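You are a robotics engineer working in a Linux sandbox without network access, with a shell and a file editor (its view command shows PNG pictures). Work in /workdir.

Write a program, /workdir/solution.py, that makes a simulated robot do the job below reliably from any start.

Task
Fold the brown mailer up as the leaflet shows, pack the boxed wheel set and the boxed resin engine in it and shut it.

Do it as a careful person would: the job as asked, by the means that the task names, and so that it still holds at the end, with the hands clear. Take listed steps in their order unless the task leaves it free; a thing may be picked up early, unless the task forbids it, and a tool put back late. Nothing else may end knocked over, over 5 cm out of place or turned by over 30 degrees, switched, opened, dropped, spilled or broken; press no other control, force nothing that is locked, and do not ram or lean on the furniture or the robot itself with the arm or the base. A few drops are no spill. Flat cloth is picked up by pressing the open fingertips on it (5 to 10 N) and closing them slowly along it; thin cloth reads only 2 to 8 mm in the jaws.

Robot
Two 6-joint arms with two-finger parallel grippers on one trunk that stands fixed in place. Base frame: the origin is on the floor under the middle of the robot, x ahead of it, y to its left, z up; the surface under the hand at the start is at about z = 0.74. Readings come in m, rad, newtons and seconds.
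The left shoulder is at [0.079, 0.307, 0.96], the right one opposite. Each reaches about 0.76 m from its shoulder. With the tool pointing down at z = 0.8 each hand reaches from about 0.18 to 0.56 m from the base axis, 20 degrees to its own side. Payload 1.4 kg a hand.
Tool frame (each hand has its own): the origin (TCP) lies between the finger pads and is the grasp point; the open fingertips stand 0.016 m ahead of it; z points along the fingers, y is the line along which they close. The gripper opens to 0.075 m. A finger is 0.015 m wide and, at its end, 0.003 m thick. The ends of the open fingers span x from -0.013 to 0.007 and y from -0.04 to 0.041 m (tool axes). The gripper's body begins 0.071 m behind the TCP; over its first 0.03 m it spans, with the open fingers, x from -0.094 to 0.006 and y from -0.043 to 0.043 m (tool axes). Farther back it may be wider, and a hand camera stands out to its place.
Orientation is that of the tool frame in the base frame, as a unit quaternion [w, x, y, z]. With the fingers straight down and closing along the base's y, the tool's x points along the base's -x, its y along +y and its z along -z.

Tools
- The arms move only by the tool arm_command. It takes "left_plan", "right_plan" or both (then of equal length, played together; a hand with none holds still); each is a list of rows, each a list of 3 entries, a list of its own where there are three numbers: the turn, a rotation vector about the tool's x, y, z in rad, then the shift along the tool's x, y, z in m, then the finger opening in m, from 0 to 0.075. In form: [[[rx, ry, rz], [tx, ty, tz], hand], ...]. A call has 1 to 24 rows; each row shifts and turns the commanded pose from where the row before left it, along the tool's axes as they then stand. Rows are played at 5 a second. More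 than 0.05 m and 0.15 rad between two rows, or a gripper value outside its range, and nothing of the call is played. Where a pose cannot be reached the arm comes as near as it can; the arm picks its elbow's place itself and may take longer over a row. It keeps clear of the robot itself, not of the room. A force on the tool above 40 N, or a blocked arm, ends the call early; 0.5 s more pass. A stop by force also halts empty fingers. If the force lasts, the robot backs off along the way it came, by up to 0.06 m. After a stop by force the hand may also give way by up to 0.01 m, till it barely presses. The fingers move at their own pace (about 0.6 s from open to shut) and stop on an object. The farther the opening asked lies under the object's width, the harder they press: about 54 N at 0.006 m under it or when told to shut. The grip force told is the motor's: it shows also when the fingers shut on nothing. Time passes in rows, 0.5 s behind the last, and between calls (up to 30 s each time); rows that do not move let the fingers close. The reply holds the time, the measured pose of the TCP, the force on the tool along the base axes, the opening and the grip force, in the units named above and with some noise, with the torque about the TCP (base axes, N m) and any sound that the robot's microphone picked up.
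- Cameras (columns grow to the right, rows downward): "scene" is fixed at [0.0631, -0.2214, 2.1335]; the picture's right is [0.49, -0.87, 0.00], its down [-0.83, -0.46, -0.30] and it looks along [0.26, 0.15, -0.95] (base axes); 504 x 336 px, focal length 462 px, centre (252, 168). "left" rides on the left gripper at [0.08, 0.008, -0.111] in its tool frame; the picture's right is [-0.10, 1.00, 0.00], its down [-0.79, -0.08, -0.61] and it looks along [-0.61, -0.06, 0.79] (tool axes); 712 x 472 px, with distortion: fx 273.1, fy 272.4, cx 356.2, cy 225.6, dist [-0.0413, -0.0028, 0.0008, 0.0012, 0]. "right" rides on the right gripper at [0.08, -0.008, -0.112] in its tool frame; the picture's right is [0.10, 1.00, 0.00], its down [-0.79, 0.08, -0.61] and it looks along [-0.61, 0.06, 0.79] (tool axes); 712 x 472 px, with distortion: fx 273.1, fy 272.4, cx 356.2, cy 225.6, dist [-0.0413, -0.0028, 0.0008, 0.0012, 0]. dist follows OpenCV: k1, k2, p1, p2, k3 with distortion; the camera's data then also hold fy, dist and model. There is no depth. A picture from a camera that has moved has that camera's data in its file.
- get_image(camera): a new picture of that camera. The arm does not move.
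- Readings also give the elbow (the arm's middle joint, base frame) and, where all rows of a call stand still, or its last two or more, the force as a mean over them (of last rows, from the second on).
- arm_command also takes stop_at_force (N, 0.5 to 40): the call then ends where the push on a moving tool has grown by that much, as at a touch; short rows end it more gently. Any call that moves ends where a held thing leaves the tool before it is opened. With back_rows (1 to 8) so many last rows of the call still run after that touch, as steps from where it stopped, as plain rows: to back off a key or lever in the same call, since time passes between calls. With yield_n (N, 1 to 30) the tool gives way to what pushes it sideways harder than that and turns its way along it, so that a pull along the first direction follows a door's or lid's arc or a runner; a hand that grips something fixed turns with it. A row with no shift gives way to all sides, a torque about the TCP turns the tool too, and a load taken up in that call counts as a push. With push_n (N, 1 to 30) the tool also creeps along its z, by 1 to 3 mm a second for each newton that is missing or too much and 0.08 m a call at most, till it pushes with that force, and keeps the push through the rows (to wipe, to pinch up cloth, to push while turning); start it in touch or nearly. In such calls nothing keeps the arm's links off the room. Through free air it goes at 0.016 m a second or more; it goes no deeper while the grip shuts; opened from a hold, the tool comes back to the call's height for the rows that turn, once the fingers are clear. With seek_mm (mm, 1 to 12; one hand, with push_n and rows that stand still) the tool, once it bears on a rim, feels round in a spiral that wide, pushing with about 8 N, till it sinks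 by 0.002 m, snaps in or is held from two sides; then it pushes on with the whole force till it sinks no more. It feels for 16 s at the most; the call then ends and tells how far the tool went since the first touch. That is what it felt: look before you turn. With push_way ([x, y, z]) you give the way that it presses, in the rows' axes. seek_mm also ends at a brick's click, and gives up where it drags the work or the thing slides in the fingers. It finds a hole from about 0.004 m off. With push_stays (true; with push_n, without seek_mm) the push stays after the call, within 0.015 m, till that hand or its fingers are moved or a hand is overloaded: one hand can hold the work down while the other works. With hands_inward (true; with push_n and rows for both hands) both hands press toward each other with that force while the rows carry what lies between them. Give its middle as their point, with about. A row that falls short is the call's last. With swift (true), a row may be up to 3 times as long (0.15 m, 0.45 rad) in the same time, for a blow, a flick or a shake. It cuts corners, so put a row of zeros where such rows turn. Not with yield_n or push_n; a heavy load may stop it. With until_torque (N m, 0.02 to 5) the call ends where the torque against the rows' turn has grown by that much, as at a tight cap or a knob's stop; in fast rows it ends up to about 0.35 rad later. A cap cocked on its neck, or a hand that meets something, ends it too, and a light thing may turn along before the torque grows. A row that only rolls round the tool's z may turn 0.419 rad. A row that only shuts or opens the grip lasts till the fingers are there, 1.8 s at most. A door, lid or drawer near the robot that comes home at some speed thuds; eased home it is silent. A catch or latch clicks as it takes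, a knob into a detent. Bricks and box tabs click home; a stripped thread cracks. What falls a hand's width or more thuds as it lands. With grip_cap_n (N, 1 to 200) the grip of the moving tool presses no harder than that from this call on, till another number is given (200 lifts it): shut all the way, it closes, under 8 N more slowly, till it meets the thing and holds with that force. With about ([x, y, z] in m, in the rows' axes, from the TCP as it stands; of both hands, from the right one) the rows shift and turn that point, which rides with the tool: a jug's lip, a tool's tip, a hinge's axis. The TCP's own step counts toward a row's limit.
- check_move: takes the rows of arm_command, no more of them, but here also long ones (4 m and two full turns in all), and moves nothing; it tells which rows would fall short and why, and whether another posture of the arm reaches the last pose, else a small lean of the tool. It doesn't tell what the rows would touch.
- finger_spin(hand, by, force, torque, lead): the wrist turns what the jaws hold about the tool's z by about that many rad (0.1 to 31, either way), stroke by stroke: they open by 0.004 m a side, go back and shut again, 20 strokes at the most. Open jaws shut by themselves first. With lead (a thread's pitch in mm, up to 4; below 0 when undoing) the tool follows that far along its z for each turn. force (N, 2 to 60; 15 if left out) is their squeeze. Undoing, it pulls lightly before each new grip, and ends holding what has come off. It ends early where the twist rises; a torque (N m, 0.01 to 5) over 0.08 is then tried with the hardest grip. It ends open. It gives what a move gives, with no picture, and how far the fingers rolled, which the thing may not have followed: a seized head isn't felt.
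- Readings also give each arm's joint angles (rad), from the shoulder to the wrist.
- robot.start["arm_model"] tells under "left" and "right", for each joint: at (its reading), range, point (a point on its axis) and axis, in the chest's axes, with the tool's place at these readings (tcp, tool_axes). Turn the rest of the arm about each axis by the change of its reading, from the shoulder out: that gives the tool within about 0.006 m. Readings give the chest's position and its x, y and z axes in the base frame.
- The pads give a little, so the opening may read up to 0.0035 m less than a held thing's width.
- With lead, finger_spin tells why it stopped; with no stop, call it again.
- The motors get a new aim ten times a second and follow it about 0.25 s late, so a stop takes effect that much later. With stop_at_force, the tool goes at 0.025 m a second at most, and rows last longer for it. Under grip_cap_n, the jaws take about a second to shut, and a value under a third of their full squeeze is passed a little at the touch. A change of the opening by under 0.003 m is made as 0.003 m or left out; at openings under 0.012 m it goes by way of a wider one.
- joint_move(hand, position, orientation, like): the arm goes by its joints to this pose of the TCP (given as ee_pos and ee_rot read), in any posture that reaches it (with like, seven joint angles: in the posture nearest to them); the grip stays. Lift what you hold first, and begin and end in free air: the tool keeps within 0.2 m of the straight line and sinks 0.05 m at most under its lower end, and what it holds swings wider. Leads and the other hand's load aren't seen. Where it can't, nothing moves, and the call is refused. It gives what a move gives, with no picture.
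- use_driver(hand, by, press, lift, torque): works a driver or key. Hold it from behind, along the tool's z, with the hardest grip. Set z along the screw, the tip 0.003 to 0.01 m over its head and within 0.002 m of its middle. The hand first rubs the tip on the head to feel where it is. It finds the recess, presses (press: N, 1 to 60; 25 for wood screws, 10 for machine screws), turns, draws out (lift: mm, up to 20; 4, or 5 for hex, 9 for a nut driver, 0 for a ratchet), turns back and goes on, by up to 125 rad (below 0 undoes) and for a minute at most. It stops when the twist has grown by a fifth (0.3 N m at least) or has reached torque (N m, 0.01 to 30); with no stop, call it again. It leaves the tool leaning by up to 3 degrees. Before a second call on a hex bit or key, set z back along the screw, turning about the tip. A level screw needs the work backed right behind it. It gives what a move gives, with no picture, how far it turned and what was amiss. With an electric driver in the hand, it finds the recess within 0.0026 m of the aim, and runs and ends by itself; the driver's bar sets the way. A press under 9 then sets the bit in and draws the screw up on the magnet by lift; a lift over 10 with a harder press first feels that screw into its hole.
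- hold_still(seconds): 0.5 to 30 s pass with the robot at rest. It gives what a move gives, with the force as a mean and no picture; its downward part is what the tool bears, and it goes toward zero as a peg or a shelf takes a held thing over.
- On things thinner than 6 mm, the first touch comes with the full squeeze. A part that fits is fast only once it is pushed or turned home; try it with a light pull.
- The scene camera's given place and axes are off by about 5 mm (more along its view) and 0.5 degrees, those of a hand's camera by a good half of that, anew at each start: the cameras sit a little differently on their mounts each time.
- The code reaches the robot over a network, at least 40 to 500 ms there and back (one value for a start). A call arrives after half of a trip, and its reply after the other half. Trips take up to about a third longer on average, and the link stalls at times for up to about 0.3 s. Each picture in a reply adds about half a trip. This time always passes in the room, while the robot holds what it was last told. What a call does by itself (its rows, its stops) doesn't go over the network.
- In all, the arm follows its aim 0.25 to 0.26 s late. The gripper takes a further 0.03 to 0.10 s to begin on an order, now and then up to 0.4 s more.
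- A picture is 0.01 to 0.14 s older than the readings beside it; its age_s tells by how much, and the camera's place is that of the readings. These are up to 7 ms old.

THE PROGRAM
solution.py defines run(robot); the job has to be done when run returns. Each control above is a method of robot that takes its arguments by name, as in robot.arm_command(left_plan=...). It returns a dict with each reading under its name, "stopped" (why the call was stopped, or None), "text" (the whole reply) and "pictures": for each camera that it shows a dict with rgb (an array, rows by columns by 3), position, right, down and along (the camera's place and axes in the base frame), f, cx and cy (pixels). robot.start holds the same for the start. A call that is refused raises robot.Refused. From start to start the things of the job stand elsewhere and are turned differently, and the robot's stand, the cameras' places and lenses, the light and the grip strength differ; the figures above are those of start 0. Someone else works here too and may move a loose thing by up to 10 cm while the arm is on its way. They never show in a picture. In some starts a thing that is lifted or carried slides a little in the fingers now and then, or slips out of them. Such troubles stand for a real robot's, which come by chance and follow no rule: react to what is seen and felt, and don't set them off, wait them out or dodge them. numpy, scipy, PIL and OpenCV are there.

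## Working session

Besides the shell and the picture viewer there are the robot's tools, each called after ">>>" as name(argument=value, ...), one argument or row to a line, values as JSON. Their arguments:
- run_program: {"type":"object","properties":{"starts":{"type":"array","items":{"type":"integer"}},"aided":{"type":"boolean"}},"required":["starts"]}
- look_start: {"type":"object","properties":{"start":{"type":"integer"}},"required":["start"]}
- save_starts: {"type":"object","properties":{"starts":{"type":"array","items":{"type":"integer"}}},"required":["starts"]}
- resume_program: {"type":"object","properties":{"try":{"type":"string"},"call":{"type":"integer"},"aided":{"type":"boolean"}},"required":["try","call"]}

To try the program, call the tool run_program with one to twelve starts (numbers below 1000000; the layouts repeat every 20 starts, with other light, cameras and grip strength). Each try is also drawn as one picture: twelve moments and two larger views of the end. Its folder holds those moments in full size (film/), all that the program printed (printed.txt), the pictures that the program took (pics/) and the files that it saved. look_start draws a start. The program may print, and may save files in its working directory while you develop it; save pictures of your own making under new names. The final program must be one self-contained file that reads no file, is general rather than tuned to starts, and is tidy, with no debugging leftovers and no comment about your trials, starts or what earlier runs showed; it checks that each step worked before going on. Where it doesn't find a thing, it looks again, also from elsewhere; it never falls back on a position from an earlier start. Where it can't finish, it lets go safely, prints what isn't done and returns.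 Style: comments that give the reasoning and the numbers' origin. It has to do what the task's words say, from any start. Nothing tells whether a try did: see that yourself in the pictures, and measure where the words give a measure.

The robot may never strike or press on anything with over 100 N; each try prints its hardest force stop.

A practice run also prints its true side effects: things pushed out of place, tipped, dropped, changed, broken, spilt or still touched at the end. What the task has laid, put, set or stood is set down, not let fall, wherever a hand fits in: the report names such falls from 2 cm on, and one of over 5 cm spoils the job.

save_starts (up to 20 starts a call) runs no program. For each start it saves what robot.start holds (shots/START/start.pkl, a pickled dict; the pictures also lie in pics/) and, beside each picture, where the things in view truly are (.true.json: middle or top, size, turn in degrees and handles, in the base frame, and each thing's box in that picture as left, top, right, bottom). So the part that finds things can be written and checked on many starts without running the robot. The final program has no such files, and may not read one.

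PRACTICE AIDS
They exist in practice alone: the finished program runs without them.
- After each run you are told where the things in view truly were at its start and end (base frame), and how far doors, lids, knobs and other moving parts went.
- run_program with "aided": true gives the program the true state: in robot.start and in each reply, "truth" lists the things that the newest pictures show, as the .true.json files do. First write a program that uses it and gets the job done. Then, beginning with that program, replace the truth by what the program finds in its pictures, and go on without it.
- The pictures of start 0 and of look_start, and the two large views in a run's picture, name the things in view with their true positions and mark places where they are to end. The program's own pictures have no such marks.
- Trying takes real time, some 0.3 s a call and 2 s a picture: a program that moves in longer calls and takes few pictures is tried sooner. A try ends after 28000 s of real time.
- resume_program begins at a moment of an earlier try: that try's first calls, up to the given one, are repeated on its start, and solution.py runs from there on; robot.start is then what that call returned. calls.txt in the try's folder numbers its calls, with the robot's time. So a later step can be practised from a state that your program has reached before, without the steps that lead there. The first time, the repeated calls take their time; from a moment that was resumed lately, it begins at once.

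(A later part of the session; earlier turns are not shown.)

```bash
cd /workdir && cat src/e_fold.py; cat dev/harness.py; cat dev/x1.py; cat dev/mk.py
```

```text
    def glide(self, **paths):
        self.rig.move(step=0.03, **paths)

    def press(self, hand, point, R, force, opening=75, finger=0, above=60):
        """Come down on the card and bear on it."""
        self.glide(**{hand: [self.at(hand, (*point, z), R, opening, finger) for z in (above, 14)]})
        self.rig.move(step=0.005, rest=1, **{hand: [self.at(hand, (*point, 1), R, opening, finger, (0, 0, -f)) for f in (0, force)]})

    def lift(self, *hands, by=0.06):
        rig = self.rig
        free = {h: Pose(*rig.pose(h)[:2], rig.aim[h].opening) for h in hands}
        rig.move(step=0.02, **{h: [pose._replace(p=pose.p + [0, 0, z]) for z in (0.004, by)] for h, pose in free.items()})

    def anchor(self, hand, y=57):
        self.press(hand, (-12, y), pointing(0, 21), 15, 30, above=130)

    def drag(self, hand, goal, x=40, tilt=10):
        rig = self.rig
        R = pointing(0, tilt)
        self.press(hand, (x, 0), R, 10, above=110)
        held = rig.pose(hand)
        before = self.mailer.moved(0)
        self.mailer.state[:3] = goal
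        way = np.r_[unit(self.mailer.state[:2] - before.state[:2]), 0]
        end = self.at(hand, (x, 0, 1), R, 75, 0, (0, 0, -10))
        rig.move(step=0.012, rest=2, **{hand: end._replace(push=end.push + 3 * way)})
        now = rig.pose(hand)
        spin = rotvec(now.R @ held.R.T)[2]
        tips = [pose.p + pose.R @ end.contact for pose in (held, now)]
        self.mailer.state[:3] = *(tips[1] + turn([0, 0, spin]) @ (before.origin - tips[0]))[:2], before.state[2] + spin
        self.lift(hand, by=0.11)

    def tip_up(self, hand, point, outward, R, width, lean=48):
        """Bear on the card at `point` beside a crease, pinch the panel's far edge, about `width` away, and tip it up.

        Returns the width of the pinch: a panel that already stands steeply slides up the closing finger."""
        rig = self.rig
        outward = np.array([*outward, 0])
        finger = -np.sign(R[:, 1] @ outward)

        def pose(degrees, opening, force, z=1, shared=False, under=0):
            p = self.at(hand, (*point, z), turn(np.cross(outward, [0, 0, 1]) * np.radians(degrees)) @ R, opening, finger, (0, 0, -force))
            return p._replace(opening=max(opening - under, 0) * MM, contact=p.contact * [1, 0.6 if shared else 1, 1])

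        self.glide(**{hand: [pose(-2, 75, 0, z) for z in (70, 15)]})
        rig.move(step=0.004, rest=1, **{hand: [pose(-2, 75, 0), pose(-2, 75, 15, shared=True)]})
        while True:
            rig.move(step=0.005, rest=3, squeeze=9, **{hand: pose(-2, width, 15, shared=True, under=8)})
            felt = rig.pose(hand).opening / MM
            if width <= 10 or rig.reading[hand + "_grasp_force"] > 5 and felt > width - 6:
                break
            width = max(10, width - (8 if width > 45 else 16))
        rig.move(step=0.001, **{hand: pose(1, felt, 15, under=10)})
        while lean > 10 and not rig.reaches(hand, pose(lean + 2, felt, 15)):
            lean -= 3
        rig.move(step=0.008, rest=15 if felt < 25 else 3, **{hand: pose(lean, felt, 15, under=12)})
        rig.move(step=0.01, squeeze=200, **{hand: [pose(lean / 2, max(felt, 20), 12), pose(0, 75, 6)]})
        self.lift(hand, by=0.07)
        return felt

    def take(self, hand, panel, point, R, opening=30, away=0.04):
        """Slide the open fingers over a panel and grip it by its faces."""
        rig = self.rig
        pose = self.on(hand, panel, (*point, 0), R, opening)
        near = pose._replace(p=pose.p - away * pose.R[:, 2])
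        self.glide(**{hand: [near._replace(p=near.p + [0, 0, 0.05]), near]})
        rig.move(step=0.008, **{hand: pose})
        rig.move(step=0.005, rest=2, squeeze=200, **{hand: pose._replace(opening=0)})

    def bend(self, hand, panel, point, R, stages, down=5, inward=0, rest=1):
        """Lead a gripped panel through the given fold angles, bearing down so that the bottom stays on the table."""
        path = []
        for folds in stages:
            change = self.mailer.folded(hand, **folds).state - self.mailer.state
            count = 1 + int(np.degrees(np.abs(change).max()) / 15)
            for _ in range(count):
                self.mailer = self.mailer.moved(change / count)
                path.append(self.on(hand, panel, (*point, 0), R, push=(0, -inward, -down)))
        self.rig.move(step=0.01, rest=rest, **{hand: path})

    def leave(self, hand, away=0.04, opening=0.03):
        """Open and draw back along the fingers, then up."""
        rig = self.rig
        pose = Pose(*rig.pose(hand)[:2], opening)
        rig.move(step=0.008, rest=1, **{hand: pose})
        pose = pose._replace(p=pose.p - away * pose.R[:, 2])
        rig.move(step=0.015, **{hand: [pose, pose._replace(p=pose.p + [0, 0, 0.05])]})

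    def raise_side(self, hand):
        rig = self.rig
        grip = ("inner", (-15, 190), edgewise(-68, -1))
        under = [self.at(hand, (-15, y, z), rot("x", 35) @ grip[2], 30, 1) for y, z in ((245, 80), (245, 14), (240, 8), (192, 8))]
        self.glide(**{hand: under[:2]})
        self.mailer = self.mailer.folded(hand, outer=6, top=2, inner=33)
        rig.move(step=0.008, rest=2, squeeze=200, **{hand: under[2:] + [self.on(hand, "inner", (-15, 190, 0), grip[2], w) for w in (16, 0)]})
        self.bend(hand, *grip, [dict(outer=30, top=4, inner=45), dict(outer=102, top=0, inner=-2)], down=0, inward=2.5, rest=12)
        self.bend(hand, *grip, [dict(outer=55, top=1, inner=18)], down=0)
        self.leave(hand, 0.04, 0.05)

    def pinching(self, hand, outer, top, inner, force=0):
        folds = dict(outer=outer, top=top, inner=inner)
        tip = self.place(hand, "inner", (-5, 197, -1.4), **folds)
        _, across, up = (self.place(hand, "outer", (-5, 124, -1.4), **folds) - tip) * [1, 1, -1]
        lean = min(57, np.degrees(np.arctan2(up, across)))
        pose = self.at(hand, tip, rot("x", -lean) @ pointing(0, 24), np.hypot(up, across), -1, (0, -force, 0))
        return pose._replace(contact=pose.contact * [1, 0, 1])

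    def meet_side(self, hand):
        now = [self.mailer[f"{hand} {name}"] for name in ("outer", "top", "inner")]
        pose, out = self.pinching(hand, *now), self.mailer.axes[:, 1] * SIDE[hand]
        self.glide(**{hand: [pose._replace(p=pose.p + 0.05 * out + [0, 0, 0.05]), pose._replace(p=pose.p + 0.03 * out)]})
        return pose

    def quit_side(self, hand):
        pose, out = self.pinching(hand, 65, 2, 20), self.mailer.axes[:, 1] * SIDE[hand]
        self.rig.move(step=0.015, **{hand: [self.pinching(hand, 95, 3, 22), pose, pose._replace(p=pose.p + 0.05 * out + [0, 0, 0.03])]})

    def erect(self, hand, wall):
        grip = {"front": ("front ear", (-90, 122), edgewise(-8, -1)), "back": ("back ear", (90, 127), edgewise(-130, -1))}[wall]
        self.take(hand, *grip, 26, 0.045)
        self.bend(hand, *grip, [{wall: 90, wall + "_ear": 90}], down=5)

    def seat(self, hand):
        rig, other = self.rig, OTHER[hand]
        R = rot("x", -48) @ pointing(0, 24)

        def prop(y, z, opening, down=0):
            return self.at(other, (-3, -y, z), R, opening, 1, (0, 0, -down))

        def ridge(z, force=0, inward=0):
            return self.at(hand, (-24, wall - 3, z), toward(20, 1, 190), 1, 0, (0, -inward, -force))

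        wall = self.tip(hand)[1]
        self.glide(**{other: [prop(-30, 150, 15), prop(20, 70, 15)]})
        rig.move(step=0.01, **{other: [prop(wall - 40, 20, 15), prop(wall - 22, 10, 15)]})
        rig.move(step=0.004, rest=1, **{other: [prop(wall - 22, 4, 15), prop(wall - 22, 4, 15, 10)]})
        foot, wall = wall - 22, self.tip(hand)[1]
        opening = (wall - 4.5 + self.tip(other, 1)[1]) / np.cos(np.radians(48))
        rig.move(step=0.004, rest=2, **{other: prop(foot, 4, opening, 10)})
        rig.move(step=0.01, **{hand: [self.at(hand, (-5, wall + 1, z), pointing(0, 24), 18) for z in (39, 39, 39, 85)] + [ridge(85)]})
        rig.move(step=0.004, rest=2, **{hand: [ridge(69), ridge(67, 10)]})
        for extra, force in ((3.2, 24), (3.2, 28), (6.4, 8), (6.4, 26), (6.4, 31)):
            rig.move(step=0.004, rest=1, **{other: prop(foot, 4, opening + extra, 10)})
            rig.move(step=0.004, rest=4, **{hand: ridge(65, force)})
            if "click" in rig.reading.get("heard", ""):
                break
        rig.move(step=0.004, rest=6, **{hand: ridge(65, 27)})
        self.lift(hand)
        rig.move(step=0.006, **{other: [prop(foot, 4, 12, 10), prop(foot, 8, 12)]})
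        self.glide(**{other: [prop(50, 20, 12), prop(20, 70, 12), prop(-30, 150, 12)]})

    def tip(self, hand, finger=0):
        """Where a fingertip is, in the terms of `at`."""
        p, R, opening, *_ = self.rig.pose(hand)
        tip = p + R @ [4 * MM, finger * SIDE[hand] * opening / 2, 16 * MM]
        return (tip - self.mailer.origin) @ self.mailer.axes * [1, SIDE[hand], 1] / MM

    def roll(self, hand, first):
        rig, other = self.rig, OTHER[hand]
        self.glide(**{other: self.at(other, (-12, 120, 170), pointing(0, 21), 30)})
        self.anchor(other, 57 if first else 42)
        path = [self.meet_side(hand)] + [self.pinching(hand, *a) for a in ((75, 4, 32), (87, 6, 45), (87, 8, 65), (87, 9, 80))]
        rig.move(step=0.009, rest=2, **{hand: path})
        self.lift(other, by=0.13)
        self.track()
        if first:
            self.erect(other, "front")
            self.leave(other, 0.03, 0.026)
            self.track()
            self.erect(other, "back")
            self.track()
        else:
            self.glide(**{other: self.at(other, (-12, 120, 170), pointing(0, 21), 30)})
        rig.move(step=0.006, **{hand: [self.pinching(hand, *a) for a in ((90, 10, 102), (90, 13, 116), (90, 20, 128), (90, 35, 130))]})
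        if first:
            rig.move(step=0.004, rest=3, **{hand: self.at(hand, (-5, 88, 38), rot("x", -9) @ pointing(0, 24), 0, 0, (0, 0, -3))})
            self.leave(other, 0.02, 0.026)
        rig.move(step=0.004, rest=5, **{hand: self.at(hand, (-5, 89, 38), pointing(0, 24), 0, 0, (0, 0, -3))})
        self.track()
        self.mailer = self.mailer.folded(hand, outer=90, top=57, inner=123, front=88, back=88)
# ---- development harness
import pickle, base64, time, traceback
np.set_printoptions(precision=1,suppress=True,linewidth=220)
SHORT={'front wall':'F','back wall':'B','lid':'L','tuck flap':'T'}
LONG={'front wall':'front','back wall':'back','lid':'lid','tuck flap':'flap'}
for _h in HANDS:
    for _a,_b,_c in(('front ear','fe','front ear'),('back ear','be','back ear'),('outer wall','o','outer'),('wall top','t','top'),('inner wall','i','inner'),('lid wing','w','wing')):
        SHORT[_h+' '+_a]=_h[0]+_b; LONG[_h+' '+_a]=_h+' '+_c
class Spy:
    def __init__(s,robot,n=0):
        s._r=robot; s.start=robot.start; s.Refused=robot.Refused; s.n=n; s.log=[]; s.truth=robot.start.get('truth'); s.rig=None; s.job=None; s.verbose=False; s.prev={}
    def true_mailer(s):
        return s.prev
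    def changes(s):
        out=[]
        for t in s.truth or []:
            n=t['name']
            if n=='brown mailer': k,v='M',(round(t['centre'][0]*1000),round(t['centre'][1]*1000),round(t['centre'][2]*1000-741),round(t['yaw']+90),t['tilt'])
            elif n.startswith('boxed'): k,v=n[6:11],(round(t['centre'][0]*1000),round(t['centre'][1]*1000),round(t['centre'][2]*1000-749),round(t['yaw']),t['tilt'])
            elif 'now' in t and n[13:] in SHORT: k,v=SHORT[n[13:]],round(t['now'])
            else: continue
            if s.prev.get(k,0)!=v: out.append(f'{k}={v}'.replace(' ',''))
            s.prev[k]=v
        T={t['name'][13:]:t for t in s.truth or []}
        for k,wall,sg in(('B','back',1),('F','front',-1)):
            ears=[T[n] for n in T if n.endswith(wall+' ear')]
            if wall+' wall' not in T and ears and 'M' in s.prev:
                M=s.prev['M']; t=ears[0]; c=rot('z',M[3]).T@(np.array(t['centre'])*1000-[M[0],M[1],741+M[2]])
                if len(ears)>1: c2=rot('z',M[3]).T@(np.array(ears[1]['centre'])*1000-[M[0],M[1],741+M[2]])
                a=lambda c,t:np.degrees(np.arctan2(c[2],sg*c[0]-56.5)-np.arctan2(25*np.sin(np.radians(t['now'])),30))
                v=round(a(c,t) if len(ears)<2 else (a(c,t)+a(c2,ears[1]))/2)
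                if abs(v-s.prev.get(k,0))>4: out.append(f'{k}~{v}'); s.prev[k]=v
        return ' '.join(out)
    def __getattr__(s,name):
        def call(**kw):
            r=getattr(s._r,name)(**kw); s.n+=1; s.truth=r.get('truth')
            ex={k:v for k,v in r.items() if not k.startswith(('left_','right_','chest','text','time','truth','pictures','taken','stops so','stopped in')) and 'joints allow' not in k and v}
            ch=s.changes(); msg=''
            e=dict(n=s.n,name=name,r={k:v for k,v in r.items() if k!='pictures'},true=dict(s.prev))
            if name=='get_image':
                e.update(cam=kw['camera'],pic=r['pictures'][kw['camera']],reading={k:v for k,v in s.rig.reading.items() if k!='pictures'},x=s.rig.calibration.x.copy()); msg='pic '+kw['camera']
                if getattr(s.job,'mailer',None) is not None: e['state']=s.job.mailer.state.copy()
            elif 'left_ee_pos' in r and s.rig:
                s.rig.reading=r; m=getattr(s.job,'mailer',None)
                for h in HANDS:
                    if h+'_plan' in kw and m is not None:
                        p,R,g,*_=s.rig.pose(h); f=lambda v:','.join('%.0f'%x for x in v); mir=np.array([1,SIDE[h],1])
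                        tips=[m.axes.T@(p+R@[0.004,k*SIDE[h]*g/2,0.016]-m.origin)*1000*mir for k in((-1,1) if g>0.006 else (0,))]
                        msg+=' %s %s F%s%s'%(h[0].upper(),'|'.join(map(f,tips)),','.join('%.1f'%x for x in m.axes.T@s.rig.force(h)*mir),' g%.0f/%.0f'%(g*1000,r[h+'_grasp_force']) if g>0.0005 else '')
                msg=msg.replace(', ',',')
                e['poses']={h:tuple(s.rig.pose(h)) for h in HANDS}; e['cmd']=dict(s.rig.command); e['aim']={h:tuple(a) for h,a in s.rig.aim.items()}
                if m is not None: e['state']=m.state.copy()
            s.log.append(e)
            if s.verbose or ex: LOG(s.n,msg,ch,ex or '')
            return r
        return call
_lines=[]
def LOG(*a): _lines.append(' '.join(str(x) for x in a))
def ckpt(job,name):
    spy=job.rig.robot; job.rig.robot=None
    def st(o):
        if isinstance(o,(Rig,Calibration,Arm,Mailer)): return ('__obj__',type(o).__name__,st(o.__dict__))
        if isinstance(o,Pose): return tuple(o)
        if isinstance(o,dict): return {k:st(v) for k,v in o.items() if k!='pictures'}
        return o
    pickle.dump((spy.n,spy.prev,st(job.__dict__)),open(f'ck_{name}.pkl','wb')); job.rig.robot=spy
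    LOG('CKPT',name,spy.n)
def restore(o):
    if isinstance(o,tuple) and len(o)==3 and isinstance(o[0],str) and o[0]=='__obj__':
        x=object.__new__(globals()[o[1]]); x.__dict__.update(restore(o[2]))
        if o[1]=='Rig': x.__dict__.setdefault('slack',{h:np.zeros(6) for h in HANDS})
        return x
    if isinstance(o,dict): return {k:restore(v) for k,v in o.items()}
    return o
def run(robot):
    if STATE:
        n,prev,d=pickle.loads(base64.b64decode(STATE)); spy=Spy(robot,n); spy.prev=prev
        job=object.__new__(Job); job.__dict__.update(restore(d)); job.rig.robot=spy; job.rig.aim={h:Pose(*a) for h,a in job.rig.aim.items()}
    else:
        spy=Spy(robot); job=Job(spy)
    spy.rig=job.rig; spy.job=job
    try: experiment(job,spy)
    except Exception as x: LOG([(f.name,f.line[:60]) for f in traceback.extract_tb(x.__traceback__)[1:]],repr(x)); print('EXC')
    ckpt(job,'end')
    pickle.dump(spy.log,open('log.pkl','wb')); open('log.txt','w').write('\n'.join(_lines)+'\n')
def thing(spy,name):
    t=[t for t in spy.truth if t['name']==name]; return t[0] if t else None
def sync(job,spy):
    m=np.array(spy.prev['M'],float); m=np.array([m[0]/1000,m[1]/1000,np.radians(m[3])])
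    if not hasattr(job,'off'): job.off=job.mailer.state[:3]-m
    job.mailer.state[:3]=m+job.off
    for k,v in SHORT.items():
        if v in spy.prev: job.mailer[LONG[k]]=spy.prev[v]
if not hasattr(Job,'track'): Job.track=lambda job:sync(job,job.rig.robot)
def experiment(job,spy):
    rig=job.rig; at=job.at
    sync(job,spy); job.glide(right=job.park('right'))
    h='right'
    job.roll(h,False); ckpt(job,h+'pinched'); LOG(spy.prev); spy.verbose=True
    if rig.pose(h).opening>0.012: return
    job.seat(h); sync(job,spy); ckpt(job,h)
    P=lambda z,f=0:{k:at(k,(-10,86,z),toward(18,5,180),2,0,(0,0,-f)) for k in HANDS}
    for k in HANDS[::-1]:
        job.glide(**{OTHER[k]:job.park(OTHER[k])})
        job.glide(**{k:[P(130)[k],P(82)[k]]}); rig.move(step=0.004,rest=6,**{k:[P(66)[k],P(65,25)[k]]}); job.lift(k)
    job.glide(**{k:job.park(k) for k in HANDS}); sync(job,spy); ckpt(job,'box')
    rig.look('scene')
# mk.py x1 [RUN CKPT [CALL]]: CALL moves the checkpoint's arm state to that call of the same run
import sys,glob,base64,pickle
import numpy as np
src=''.join(open(f).read() for f in sorted(glob.glob('/workdir/src/*.py')))
st=''
if len(sys.argv)>2:
    d=sorted(glob.glob(f'/workdir/runs/{sys.argv[2]}{"" if "_" in sys.argv[2] else "_*"}'))[-1]; b=open(f'{d}/ck_{sys.argv[3]}.pkl','rb').read()
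    if len(sys.argv)>4:
        _,_,J=pickle.loads(b); n=int(sys.argv[4]); L=pickle.load(open(d+'/log.pkl','rb')); e=[e for e in L if e['n']<=n and 'cmd' in e][-1]; R=J['rig'][2]
        R['reading']=e['r']; R['command']=e['cmd']; R['aim']=e.get('aim') or {h:(*e['poses'][h][:2],0 if e['r'][h+'_grasp_force']>3 else e['poses'][h][2]) for h in e['poses']}
        if 'state' in e: J['mailer'][2]['state']=e['state']
        b=pickle.dumps((n,e['true'],J))
    st=base64.b64encode(b).decode(); print(d,pickle.loads(b)[0])
out=src+'\n'+open('/workdir/dev/harness.py').read()+f'\nSTATE={st!r}\n'+open('/workdir/dev/'+sys.argv[1]+'.py').read()
compile(out,'solution.py','exec'); open('/workdir/solution.py','w').write(out)
```

```bash
cd /workdir && cat src/b_vision.py; cat dev/dry.py; cat dev/design.py; cat dev/log.sh dev/show.py dev/load.py dev/dbg.py
```

```text
# --------------------------------------------------------------------------- pictures

class View:
    """A picture with its camera; `q` and `tool` are the readings of the arm that carries it."""

    def __init__(self, name, picture, q=None, tool=None):
        self.name, self.q, self.tool = name, q, tool
        self.rgb = np.asarray(picture["rgb"])
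        self.focal = np.array([picture["f"], picture.get("fy", picture["f"])])
        self.centre = np.array([picture["cx"], picture["cy"]]) - 0.5
        self.dist = np.asarray(picture.get("dist", np.zeros(5)), float)
        axes = np.array([picture["right"], picture["down"], picture["along"]]).T
        self.told = np.array(picture["position"], float), turn(rotvec(axes))
        self.eye, self.axes = self.told
        colour = self.rgb.astype(np.float32)
        self.log = np.log((colour[..., 0] + colour[..., 1]) / 2 + 8)
        # Card and wood are warm in colour. The robot's grey parts and the leaflet are not.
        soft = cv2.GaussianBlur(colour, (0, 0), 1.0)
        foreign = ((soft[..., 0] < 60) | (soft[..., 0] - soft[..., 2] < 26)).astype(np.uint8)
        foreign = cv2.morphologyEx(foreign, cv2.MORPH_OPEN, np.ones((5, 5), np.uint8))
        self.usable = 1 - cv2.dilate(foreign, np.ones((7, 7), np.uint8))

    def correct(self, twist):
        """Put the camera at its told pose, shifted and turned by twist."""
        self.eye, self.axes = self.told[0] + twist[:3], turn(twist[3:]) @ self.told[1]

    def project(self, points):
        """Pixels of points; those out of the lens's field go far off the picture."""
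        c = (points - self.eye) @ self.axes
        xy = c[..., :2] / np.maximum(c[..., 2:], 1e-3)
        x, y, r2 = xy[..., 0], xy[..., 1], dot(xy, xy)
        k1, k2, p1, p2, k3 = self.dist
        gain = 1 + r2 * (k1 + r2 * (k2 + r2 * k3))
        bent = np.stack([x * gain + 2 * p1 * x * y + p2 * (r2 + 2 * x * x),
                         y * gain + p1 * (r2 + 2 * y * y) + 2 * p2 * x * y], -1)
        return np.where(((r2 < 4) & (c[..., 2] > 0.01))[..., None], bent * self.focal + self.centre, -1000.0)

    @staticmethod
    def sample(image, pixels, how=cv2.INTER_LINEAR):
        grid = pixels.astype(np.float32).reshape(pixels.shape[0], -1, 2)
        return cv2.remap(image, grid, None, how).reshape(pixels.shape[:-1] + image.shape[2:])

    def evidence(self, mailer, reach):
        """How much the picture looks like an edge at up to `reach` pixels across each visible mark."""
        k, at, normal, face = mailer.marks(self.eye)
        sight = unit(self.eye - at)
        crease = MARK_CREASE[k]
        cut_shows = (dot(sight, normal) > 0.12) & ~crease
        at = at + face * (np.sign(dot(sight, face)) * ~cut_shows * CARD / 2 * MM)[:, None]
        pixel = self.project(at)
        along = unit(self.project(at + np.cross(face, normal) * MM) - pixel)
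        across = along[:, ::-1] * [-1, 1]
        across *= np.sign(dot(self.project(at + normal * MM) - pixel, across))[:, None]
        offsets = np.arange(-reach - 6, reach + 6.1, 0.5)
        line = pixel[:, None] + offsets[:, None] * across[:, None]
        profile = np.mean([self.sample(self.log, line + i * along[:, None]) for i in (-1.5, -0.5, 0.5, 1.5)], 0)
        usable = self.sample(self.usable, line, cv2.INTER_NEAREST)
        usable = cv2.erode(usable, np.ones((1, 9), np.uint8))
        # Flat on the table, a far edge is a step to the brighter wood, a near edge a thin dark
        # line (the cut face) and a crease a wide, faint one.
        step = gaussian_filter1d(profile, 1.6, order=1) * 6
        thin = gaussian_filter1d(profile, 2.2, order=2) * 14
        wide = gaussian_filter1d(profile, 4.0, order=2) * 60
        strength = np.where(crease[:, None], wide, np.where(cut_shows[:, None], thin, step))
        strength = np.tanh(np.maximum(strength, 0) / 0.15) * usable
        return k, at, pixel, across, offsets[12:-12], strength[:, 12:-12], usable[:, len(offsets) // 2] > 0

    def slopes(self, mailer, k, at, pixel, across):
        """Pixels that each mark moves across its edge with the camera's twist and the mailer's state."""
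        g = np.stack([dot(self.project(at + e * 1e-4) - pixel, across) for e in np.eye(3)], 1) / 1e-4
        g[np.abs(g).max(1) > 1e5] = 0
        return np.hstack([-g, -np.cross(at - self.eye, g), dot(mailer.motion(k, at), g[:, None])])


def fit(view, mailer, mean, cov, start=None, widths=(8, 5, 3, 2, 1.4, 1.2)):
    """Fit [camera twist, change of the mailer's state], with a Gaussian prior, to the picture's edges.

    Returns the values, the picture's information on them and, for each mark, how well it found
    an edge (nan where it is hidden)."""
    z = (mean if start is None else start).copy()
    for width in widths:
        view.correct(z[:6])
        shape = mailer.moved(z[6:])
        k, at, pixel, across, offsets, strength, usable = view.evidence(shape, int(2.5 * width) + 1)
        J = view.slopes(shape, k, at, pixel, across)
        before, after = np.roll(strength, 1, 1), np.roll(strength, -1, 1)
        peaks = ((strength >= before) & (strength > after)) * strength ** 2
        places = offsets + np.clip((before - after) / 4 / np.minimum(before + after - 2 * strength, -1e-9), -0.25, 0.25)
        z0 = z
        for _ in range(5):
            pull = peaks * np.exp(-0.5 * ((places - (J @ (z - z0))[:, None]) / width) ** 2)
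            total = pull.sum(1)
            found = total / (total + 0.1)
            # Neighbouring marks err alike, so about ten of them count as one measurement.
            weighted = J.T * found / (10 * width ** 2)
            info = weighted @ J
            target = weighted @ ((pull * places).sum(1) / (total + 1e-9) + J @ (z0 - mean))
            z = mean + cov @ np.linalg.solve(info @ cov + np.eye(len(z)), target)
    view.correct(z[:6])
    support = np.full(len(MARK_PANEL), np.nan)
    support[k[usable]] = found[usable]
    return z, info, support


def search_blank(view):
    """The likeliest (x, y, yaw) of the flat blank, by matching edge directions on the table's plane."""
    cell = 0.003
    xs, ys = np.arange(-0.1, 0.9, cell), np.arange(-0.65, 0.65, cell)
    plane = np.stack(np.broadcast_arrays(xs[:, None], ys, TABLE + CARD * MM), -1)
    pixels = view.project(plane)
    flat = cv2.GaussianBlur(view.sample(cv2.GaussianBlur(view.log, (0, 0), 0.7), pixels), (0, 0), 0.8)
    usable = cv2.erode(view.sample(view.usable, pixels, cv2.INTER_NEAREST), np.ones((7, 7), np.uint8))
    gx, gy = np.gradient(flat)
    slope = gx + 1j * gy
    # Doubling the angle makes both signs of an edge alike; the wide mean takes out the wood's grain.
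    field = slope ** 2 / (np.abs(slope) ** 2 + 0.015 ** 2) * usable
    field = np.dstack([field.real, field.imag]).astype(np.float32)
    field = (cv2.GaussianBlur(field, (0, 0), 1.2) - cv2.GaussianBlur(field, (0, 0), 6)) * usable[..., None]
    spectrum = np.fft.fft2(field[..., 0] + 1j * field[..., 1], (360, 450))
    best = (-np.inf,)
    for yaw in np.radians(np.arange(-60, 61, 2.5)):
        R = turn([0, 0, yaw])
        cells = np.round(MARK_AT @ R.T / cell).astype(int)
        pattern = np.zeros(spectrum.shape, complex)
        pattern[cells[:, 0], cells[:, 1]] = (MARK_NORMAL @ R.T @ [1, 1j, 0]) ** 2
        match = np.fft.ifft2(spectrum * np.conj(np.fft.fft2(pattern))).real[:len(xs), :len(ys)]
        i, j = np.unravel_index(match.argmax(), match.shape)
        best = max(best, (match[i, j], xs[i], ys[j], yaw))
    return best


def find_fingertip(view, expected):
    """The pixel of a dark fingertip before a bright ground near `expected`, or None."""
    u, v = np.round(expected).astype(int) - 24
    zoom = 4
    patch = cv2.resize(view.rgb[v:v + 48, u:u + 48, 0].astype(np.float32), None, fx=zoom, fy=zoom)
    dark, ground = np.percentile(patch, 3), np.median(patch[:20 * zoom])
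    _, labels, stats, _ = cv2.connectedComponentsWithStats((patch < (dark + ground) / 2).astype(np.uint8))
    if ground < 2 * dark or len(stats) < 2:
        return None
    rows, columns = np.nonzero(labels == 1 + stats[1:, cv2.CC_STAT_AREA].argmax())
    top = rows < rows.min() + 3 * zoom
    # The top three rows of a clean tip are four to seven pixels wide.
    if rows.min() == 0 or not 9 < top.sum() / zoom ** 2 < 24 or (rows < rows.min() + 10 * zoom).sum() > 130 * zoom ** 2:
        return None
    return np.array([u, v - 1.7]) + (np.array([columns[top].mean(), rows[top].mean()]) + 0.5) / zoom - 0.5


class Calibration:
    """A Kalman filter over the arms' errors, the cameras' mounts and the flat blank's place."""

    ARM = {"left": slice(0, 15), "right": slice(15, 30)}
    MOUNT = {"left": slice(30, 36), "right": slice(36, 42), "scene": slice(42, 48)}
    PLACE = slice(48, 51)
    PLAY = np.radians([0.2, 0.15, 0.15, 0.25, 0.25, 0.35])   # backlash, anew in each picture
    FINGERTIPS = np.array([[0.005, -0.0398, 0.0165], [0.005, 0.0398, 0.0165]])

    def __init__(self, arms):
        self.arms = arms
        mount = np.r_[[0.003] * 3, [0.005] * 3]
        self.x = np.zeros(51)
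        self.cov = np.diag(np.r_[Arm.SPREAD, Arm.SPREAD, mount, mount, 2.5 * mount, 0.03, 0.03, 0.08] ** 2)

    def basis(self, view):
        """The camera's twist for each entry of the state, and the covariance of the rest of it."""
        A, play = np.zeros((6, 51)), np.zeros((6, 6))
        if view.name == "scene":
            A[:, self.MOUNT["scene"]] = np.eye(6)
        else:
            arm = self.arms[view.name]
            A[:, self.ARM[view.name]] = arm.error_basis(view.q, view.told[0])
            A[:, self.MOUNT[view.name]] = np.kron(np.eye(2), view.tool[1])
            play = arm.jacobian(view.q, view.told[0]) * self.PLAY
        return A, play @ play.T

    def error(self, hand, q):
        """Shift and turn from the read pose of a hand to its true one."""
        p, R, _, _ = self.arms[hand].forward(q)
        lever = R @ CAMERA       # the model was fitted at the camera
        twist = self.arms[hand].error_basis(q, p + lever) @ self.x[self.ARM[hand]]
        return twist[:3] + lever - turn(twist[3:]) @ lever, turn(twist[3:])

    def learn_mount(self, view):
        """Where the open fingertips show in the picture tells how the camera sits on the hand."""
        p, R = view.tool
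        tips = p + self.FINGERTIPS @ R.T

        def pixels(mount):
            view.correct(np.kron(np.eye(2), R) @ mount)
            return view.project(tips).ravel()

        expected = pixels(np.zeros(6))
        seen = [find_fingertip(view, e) for e in expected.reshape(2, 2)]
        if any(s is None for s in seen):
            return False
        H = np.zeros((4, 51))
        H[:, self.MOUNT[view.name]] = np.array([pixels(e * 1e-3) - expected for e in np.eye(6)]).T / 1e-3
        surprise = np.ravel(seen) - expected - H @ self.x
        S = H @ self.cov @ H.T + 0.4 ** 2 * np.eye(4)
        if surprise @ np.linalg.solve(S, surprise) > 25:
            return False
        gain = self.cov @ H.T @ np.linalg.inv(S)
        self.x, self.cov = self.x + gain @ surprise, self.cov - gain @ S @ gain.T
        return True

    def match(self, view, blank):
        """Fit the flat blank from several first guesses. Returns the marks' support and the new x, cov."""
        camera, play = self.basis(view)
        A = np.zeros((6 + len(blank.state), 51))
        A[:6], A[6:9, self.PLACE] = camera, np.eye(3)
        mean, cov = A @ self.x, A @ self.cov @ A.T
        cov[:6, :6] += play
        results = [fit(view, blank, mean, cov, start) for start in first_guesses(view, blank, mean, cov)]
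        z, info, support = max(results, key=lambda result: np.nansum(result[2]))
        A, cov, info = A[:9], cov[:9, :9], info[:9, :9]
        gain = self.cov @ A.T @ np.linalg.inv(cov)
        shrink = cov - np.linalg.inv(np.linalg.inv(cov) + info)
        return support, self.x + gain @ (z - mean)[:9], self.cov - gain @ shrink @ gain.T


def first_guesses(view, mailer, mean, cov, count=3):
    """The prior's mean, and those of many draws from the prior that put the most marks on edges."""
    view.correct(mean[:6])
    shape = mailer.moved(mean[6:])
    reach = 60
    k, at, pixel, across, _, strength, _ = view.evidence(shape, reach)
    J = view.slopes(shape, k, at, pixel, across)
    values, vectors = np.linalg.eigh(cov)
    root = vectors * np.sqrt(np.maximum(values, 0))
    random = np.random.default_rng(0)
    draws = random.standard_normal((3000, len(mean)))
    for blur, jitter in ((4, 0.3), (3, 0.15), (2, 0.08), (1.5, 0)):
        soft = gaussian_filter1d(strength, 2 * blur) - gaussian_filter1d(strength, 8 * blur)
        soft[:, [0, -1]] = 0
        cells = np.clip(2 * (draws @ (J @ root).T + reach) + 0.5, 0, 4 * reach).astype(int)
        draws = draws[np.argsort(-soft[np.arange(len(k)), cells].sum(1))[:40]]
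        if jitter:
            draws = np.repeat(draws, 50, 0) + jitter * random.standard_normal((2000, len(mean)))
    return [mean] + [mean + root @ d for d in draws[:count * 8:8]]


# kinematic dry run of solution.py: reach, body and arm-arm margins
import sys
D={}; exec(open('/workdir/dev/design.py').read(),D)
G={}; exec(open('/workdir/solution.py').read(),G); np=G['np']; import pickle,base64,os,traceback
n,prev,d=pickle.loads(base64.b64decode(G['STATE'])); Pose=G['Pose']; HANDS=G['HANDS']
job=object.__new__(G['Job']); job.__dict__.update(G['restore'](d)); rig=job.rig; rig.aim={h:Pose(*a) for h,a in rig.aim.items()}
class S:
    verbose=False; log=[]
    def __getattr__(s,k): return lambda **kw:{}
spy=S(); spy.prev=prev; rig.robot=spy
for a in sys.argv[1:]:
    k,v=a.split('='); 
    if k=='x': job.mailer.state[0]=float(v)
    else: prev[k]=float(v)
G['sync'](job,spy)
for a in sys.argv[1:]:
    if a[:2]=='x=': job.mailer.state[0]=float(a[2:])
G['ckpt']=lambda *a:None; G['sync']=lambda *a,**k:None; rig.look=lambda c:None
Q={h:rig.joints(h) for h in HANDS}; cur={h:Pose(*rig.command[h],rig.aim[h].opening) for h in HANDS}; T=[0]; LAST=[0]
def where(): return ' < '.join([SRC[f.lineno-1].strip()[:50] for f in traceback.extract_stack() if f.name not in('<module>','where','play','move','glide','plan','go')][::-1][:2])
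SRC=open('/workdir/solution.py').read().split('\n')
def play(poses,squeeze=None,*a,**k):
    bd=gap=99; jm=(99,)
    for i in range(max(map(len,poses.values()))):
        T[0]+=0.2
        for h in poses: cur[h]=poses[h][i]; Q[h]=rig.arms[h].inverse(cur[h].p,cur[h].R,Q[h])[0]
        for h in poses: l=rig.arms[h].limits; m=np.degrees(np.minimum(Q[h]-l[:,0],l[:,1]-Q[h])); jm=min(jm,(round(m.min()),h[0]+str(m.argmin()+1)))
        if i%2 and i<len(poses[h])-1: continue
        C={h:D['cloud'](h,cur[h],Q[h]) for h in HANDS}
        for h in poses: c,r=C[h]; bd=min(bd,(np.hypot(np.maximum(c[:,0]-150,0),np.maximum(c[:,2]-880,0))-r).min())
        (a,ra),(b,rb)=C.values(); gap=min(gap,(np.linalg.norm(a[:,None]-b,axis=2)-ra[:,None]-rb).min())
    T[0]+=0.8
    for h in poses:
        r=rig.reading; rig.command[h]=cur[h][:2]; r[h+'_ee_pos']=cur[h].p; r[h+'_ee_rot']=np.roll(G['Rotation'].from_matrix(cur[h].R).as_quat(),1); r[h+'_joint angles']=np.insert(Q[h],2,0); r[h+'_grip_width']=cur[h].opening+(0.008 if squeeze==9 else 0); r[h+'_grasp_force']=10
    hits=[h[0]+':%s:%.0f(%s@%.0f)'%(k,*v) for h in HANDS for k,v in D['clear'](rig.aim[h]._replace(opening=max(rig.aim[h].opening,0.003)),job.mailer,lim=5).items() if v[2]>42 or k=='table' and v[0]<-3.5]
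    if hits and hits!=LAST[0]: print('near',*hits,where()[-50:])
    LAST[0]=hits
    if bd<20 or gap<15 or jm[0]<8: print('body %.0f gap %.0f'%(bd,gap),jm,where())
rig.play=play; rig.pose=lambda h:Pose(*rig.aim[h][:2],rig.reading[h+'_grip_width'])
plan0=rig.plan
def plan(paths,step):
    r=plan0(paths,step)
    if r is None:
        print('UNREACHABLE',[['j%d:%.0f'%(x[2]+1,x[1]) for x in [D['reach'](h,P) for P in paths[h]]] for h in paths],where())
        for h in paths: Q[h]=D['reach'](h,paths[h][-1])[0]
        return {h:[Pose(*rig.arms[h].forward(Q[h])[:2],paths[h][-1].opening)] for h in paths}
    return r
rig.plan=plan
G['experiment'](job,spy); print('dry ok, %.0f s'%T[0])
exec(open('/workdir/dev/load.py').read())
from scipy.spatial import ConvexHull
np.set_printoptions(precision=1)
job=load_job('011','cal'); rig=job.rig; arms=rig.arms; rig.calibration.x[:]=0; at=job.at
KEY={v:LONG[k] for k,v in SHORT.items()}
def box(x=0.36,y=0,yaw=0,**ang):
    m=Mailer(x,y,np.radians(yaw))
    for k,v in ang.items():
        for kk in ([k] if k in KEY else ['l'+k,'r'+k]): m[KEY[kk]]=v
    job.mailer=m; return m
def _cyl(x,r,z0,z1): return [(x+r*np.cos(a),r*np.sin(a),z) for a in np.arange(8)*np.pi/4 for z in(z0,z1)]
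def _blk(x0,x1,y0,y1,z): return [(x,y,z) for x in(x0,x1) for y in(y0,y1)]
PIECES=[]
for s in(-1,1):
    PIECES+=[('f%+d'%s,s,_blk(-4,7,0,3*s,16)+_blk(-45,7,0,16*s,-30)),('u%+d'%s,s,_blk(-45,7,0,16*s,-30)+_blk(-88,7,0,23*s,-58)+_blk(-88,7,0,23*s,-71))]
PIECES+=[('palm',0,_blk(-94,6,-43,43,-71)+_blk(-94,6,-43,43,-98)),('cyl',0,_cyl(-44,32,-98,-215)),('cam',0,_blk(70,105,-22,22,-102)+_blk(70,105,-22,22,-138)),('rod',0,_blk(-15,80,-12,12,-118)+_blk(-15,80,-12,12,-130))]
HULLS=[ConvexHull(np.array(p[2],float)) for p in PIECES]
def _edgepts(h):
    E={tuple(sorted((a,b))) for s in h.simplices for a in s for b in s if a!=b}
    return np.vstack([np.linspace(h.points[a],h.points[b],7) for a,b in E])
HP=[np.unique(_edgepts(h).round(2),axis=0) for h in HULLS]
def _grid(i):
    o=np.array(PANELS[NAMES[i]][3]); pts=[np.linspace(a,b,int(np.linalg.norm(a-b)/2)+2) for a,b in zip(o,np.roll(o,-1,0))]
    return np.c_[np.vstack(pts),np.zeros(sum(map(len,pts)))]
GRID=[_grid(i) for i in range(len(NAMES))]
SH={v:k for k,v in KEY.items()}; SH['bottom']='bot'
def clear(P,m=None,lim=8):
    m=m or job.mailer; Rs,ts=m.frames(); out={}
    for (name,s,_),h,hp in zip(PIECES,HULLS,HP):
        o=P.p*1000+P.R@[0,s*P.opening*500,0]; W=hp@P.R.T+o
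        out['table']=min(out.get('table',(99,)),(W[:,2].min()-740,name,16-hp[W[:,2].argmin(),2]))
        for i,n in enumerate(NAMES):
            L=(GRID[i]@Rs[i].T+ts[i]*1000-o)@P.R; d=(L@h.equations[:,:3].T+h.equations[:,3]).max(1)-1.4; k=d.argmin(); best=(d[k],name,16-L[k,2])
            A=(W-ts[i]*1000)@Rs[i]; e=np.maximum((A@BOUNDS[i][:,:3].T+BOUNDS[i][:,3]*1000).max(1),np.abs(A[:,2])-1.4); k=e.argmin()
            out[SH[n]]=min(out.get(SH[n],(99,)),best,(e[k],name,16-hp[k,2]))
    return {k:v for k,v in out.items() if v[0]<lim}
Q0={h:np.array([0,0.2,1.6,1.3,1.57,0]) for h in HANDS}
def reach(h,P,q=None):
    best=None
    for q0 in([q] if q is not None else [])+[Q0[h]]:
        q1,miss=arms[h].inverse(P.p,P.R,q0); q1,miss=arms[h].inverse(P.p,P.R,q1)
        if best is None or miss<best[1]-1e-4: best=(q1,miss)
        if miss<1e-3: break
    q1,miss=best; lim=arms[h].limits; mg=np.degrees(np.minimum(q1-lim[:,0],lim[:,1]-q1))
    return q1,(mg.min() if miss<1e-3 else -miss*1000),mg.argmin()
def cloud(h,P,q):
    pts=[(hp[::3]+[0,s*P.opening*500,0])@P.R.T+P.p*1000 for (_,s,_),hp in zip(PIECES,HP)]
    p,R,PP,A=arms[h].forward(q); w=p+R@[-0.044,0,-0.167]; j4=PP[3]+A[3]*((w-PP[3])@A[3]); el=PP[2]+A[2]*((w-PP[2])@A[2])
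    S=np.array([w+A[4]*0.06,j4]+[j4+(el-j4)*s for s in(.25,.5)])*1000; pts=np.vstack(pts)
    return np.vstack([pts,S]),np.r_[np.zeros(len(pts)),42,45,35,35]
def report(tag='',lim=8,**poses):
    s=str(tag); C={}
    for h,P in poses.items():
        q,mg,j=reach(h,P); C[h]=c,r=cloud(h,P,q)
        bd=(np.hypot(np.maximum(c[:,0]-150,0),np.maximum(c[:,2]-880,0))-r).min()
        s+=' |%s j%d:%.0f'%(h[0].upper(),j+1,mg)+(' body%.0f'%bd if bd<25 else '')+' '+' '.join('%s:%.0f(%s@%.0f)'%(k,*v) for k,v in clear(P,lim=lim).items())
    if len(C)==2:
        (a,ra),(b,rb)=C.values(); s+=' |gap %.0f hg %d'%((np.linalg.norm(a[:,None]-b,axis=2)-ra[:,None]-rb).min(),hgap(*poses.values()))
    print(s)
def render(poses,m=None,az=-60,el=30,size=400,scale=1.0):
    m=m or job.mailer; Rs,ts=m.frames(); Rv=rot('z',az)@rot('y',el); pts=[];col=[]
    light=unit(np.array([-.3,.4,1]))
    for i,n in enumerate(NAMES):
        o=np.array(PANELS[n][3]); g=np.stack(np.meshgrid(np.arange(o[:,0].min(),o[:,0].max(),.6/scale),np.arange(o[:,1].min(),o[:,1].max(),.6/scale),[0]),-1).reshape(-1,3)
        e=(g@BOUNDS[i][:,:3].T+BOUNDS[i][:,3]*1000).max(1); g=g[e<0]; e=e[e<0]
        pts.append(g@Rs[i].T+ts[i]*1000); col.append(np.outer(np.where(e>-1,.3,.65+.35*abs(Rs[i][:,2]@light)),[235,180,120]))
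    for P in poses:
        for (name,s,_),h in zip(PIECES,HULLS):
            for tri,eq in zip(h.simplices,h.equations):
                T=(h.points[tri]+[0,s*P.opening*500,0])@P.R.T+P.p*1000; n=int(max(np.linalg.norm(T-np.roll(T,1,0),axis=1))*1.5*scale)+2
                u,v=np.meshgrid(np.linspace(0,1,n),np.linspace(0,1,n)); k=u+v<=1
                pts.append(T[0]+np.outer(u[k],T[1]-T[0])+np.outer(v[k],T[2]-T[0])); col.append(np.tile(np.array([90,110,200] if name=='cam' else [130,130,135])*(.8+.4*(P.R@eq[:3])@light),(k.sum(),1)))
    c=(np.vstack(pts)-m.origin*1000-[0,0,70])@Rv; col=np.vstack(col); k=np.argsort(-c[:,0]); c=c[k]; col=col[k]
    u=(size/2-c[:,1]*scale).astype(int); v=(size/2-c[:,2]*scale).astype(int); k=(u>=0)&(u<size)&(v>=0)&(v<size)
    im=np.full((size,size,3),245,np.uint8); im[v[k],u[k]]=np.clip(col[k],0,255); return im
def toward(dx,dy,roll_az):
    """tool pointing (dx,dy,-1); camera side toward azimuth roll_az"""
    z=unit(np.array([np.tan(np.radians(dx)),np.tan(np.radians(dy)),-1.])); return turn(unit(np.cross([0,0,-1],z))*np.arccos(-z[2]))@rot('z',roll_az+180)@DOWN
def hgap(P,Q):
    best=99
    for A,B in((P,Q),(Q,P)):
        W=np.vstack([(hp+[0,s*A.opening*500,0])@A.R.T+A.p*1000 for (_,s,_),hp in zip(PIECES,HP)])
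        for (n,s,_),h in zip(PIECES,HULLS):
            L=(W-B.p*1000)@B.R-[0,s*B.opening*500,0]; best=min(best,(L@h.equations[:,:3].T+h.equations[:,3]).max(1).min())
    return round(best)
def led(h,P):
    q=reach(h,P)[0]; return Pose(*arms[h].forward(arms[h].lead(q,P.p+P.R@P.contact,P.push))[:2],P.opening)
def gap(**poses):
    C=[cloud(h,P,reach(h,P)[0]) for h,P in poses.items()]; (a,ra),(b,rb)=C
    return round(min((np.linalg.norm(a[:,None]-b,axis=2)-ra[:,None]-rb).min(),hgap(*poses.values())))
cd /workdir; date +%T; d=$(ls -dt runs/* | head -1); cat $d/log.txt
import sys,glob,os
from PIL import Image,ImageDraw
a=sys.argv[1:]
d=sorted(glob.glob('/workdir/runs/*'),key=os.path.getmtime)[-1]
if a and a[0].startswith('r='): d=sorted(glob.glob(f'/workdir/runs/{a.pop(0)[2:]}*'))[-1]
cols=3; w=500
if a and a[0].startswith('c='): cols=int(a.pop(0)[2:]); w=min(1000,1500//cols)
fs=[f for f in sorted(glob.glob(d+'/pics/*.png')) if not os.path.basename(f).startswith('000')]
if a and a[0] in('scene','left','right'): k=a.pop(0); fs=[f for f in fs if k in os.path.basename(f)]
if a: fs=eval('fs['+a[0]+']') if ':' in a[0] else [fs[int(i)] for i in a[0].split(',')]
if not fs: sys.exit('no pictures')
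h=w*2//3; W=Image.new('RGB',(w*cols,h*((len(fs)+cols-1)//cols)))
for i,f in enumerate(fs):
    im=Image.open(f); im=im if 'scene' in f else im.rotate(180); im=im.resize((w,h),Image.LANCZOS); ImageDraw.Draw(im).text((3,3),os.path.basename(f),fill=(255,0,0)); W.paste(im,((i%cols)*w,(i//cols)*h))
W.save('/workdir/v/a.png'); print(d,len(fs))
import glob,pickle,sys
exec(''.join(open(f).read() for f in sorted(glob.glob('/workdir/src/*.py'))))
STATE=''
exec(open('/workdir/dev/harness.py').read()); exec(open('/workdir/dev/dbg.py').read())
def load_job(run,name):
    n,prev,d=pickle.load(open(sorted(glob.glob(f'/workdir/runs/{run}*/ck_{name}.pkl'))[-1],'rb'))
    job=object.__new__(Job); job.__dict__.update(restore(d)); job.rig.aim={h:Pose(*a) for h,a in job.rig.aim.items()}; return job
def load_log(run): return pickle.load(open(sorted(glob.glob(f'/workdir/runs/{run}*/log.pkl'))[-1],'rb'))
def draw(view,mailer,support=None,zoom=1):
    im=cv2.resize(view.rgb,None,fx=zoom,fy=zoom,interpolation=cv2.INTER_CUBIC)
    k,at,pixel,*_=view.evidence(mailer,1)
    for i,p in zip(k,pixel):
        s=1 if support is None else support[i]
        col=(0,0,255) if np.isnan(s) else (0,255,0) if s>0.5 else (255,0,0)
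        cv2.circle(im,(int((p[0]+.5)*zoom),int((p[1]+.5)*zoom)),1,col,-1)
    return im if view.name=='scene' else im[::-1,::-1].copy()
def sheet(ims,path,cols=3,size=(600,400)):
    ims=[cv2.resize(i,size,interpolation=cv2.INTER_AREA) for i in ims]
    while len(ims)%cols: ims.append(np.zeros_like(ims[0]))
    cv2.imwrite(path,np.vstack([np.hstack(ims[i:i+cols]) for i in range(0,len(ims),cols)])[...,::-1])
import pickle,time,sys,glob
np.set_printoptions(precision=2,suppress=True,linewidth=200)
```

```bash
cd /workdir && ls runs/075_start16 runs/075_start16/film runs/075_start16/pics; ls start0/pics; python3 - <<'E'
import json,glob
t=json.load(open(sorted(glob.glob('/workdir/shots/16/pics/*scene.true.json'))[0]))
for x in (t if isinstance(t,list) else t.get('things',t)):
    if 'mailer' in x['name'] and len(x['name'])>14: continue
    print(x)
E
```

```text
runs/075_start16:
calls.txt
ck_box.pkl
ck_end.pkl
ck_right.pkl
ck_rightpinched.pkl
film
film.png
log.pkl
log.txt
pics
printed.txt
solution.py

runs/075_start16/film:
00_626s.png
01_626s.png
02_661s.png
03_661s.png
04_661s.png
05_697s.png
06_697s.png
07_711s.png
08_711s.png
09_711s.png
10_711s.png
11_711s.png

runs/075_start16/pics:
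350_scene.json
350_scene.png
000_left.json
000_left.png
000_right.json
000_right.png
000_scene.json
000_scene.png
{'name': 'brown mailer', 'centre': [0.39, -0.045, 0.741], 'size': [0.186, 0.113, 0.003], 'yaw': -90.0, 'tilt': 0, 'foot_top_z': [0.74, 0.743], 'box': [241, 165, 327, 247]}
{'name': 'boxed wheel set', 'centre': [0.571, 0.189, 0.749], 'size': [0.085, 0.048, 0.019], 'yaw': -130.0, 'tilt': 0, 'foot_top_z': [0.74, 0.759], 'box': [248, 78, 272, 113]}
{'name': 'boxed resin engine', 'centre': [0.573, -0.282, 0.749], 'size': [0.075, 0.045, 0.018], 'yaw': -49.0, 'tilt': 0, 'foot_top_z': [0.74, 0.758], 'box': [387, 201, 421, 220]}
{'name': 'folded blue t-shirt', 'centre': [0.56, 0.653, 0.771], 'size': [0.215, 0.244, 0.021], 'yaw': -89.0, 'tilt': 0, 'foot_top_z': [0.759, 0.783], 'box': [75, 0, 167, 39]}
{'name': 'folded blue t-shirt', 'centre': [0.563, 0.657, 0.75], 'size': [0.215, 0.244, 0.021], 'yaw': -91.0, 'tilt': 0, 'foot_top_z': [0.738, 0.762], 'box': [112, 0, 170, 40]}
```

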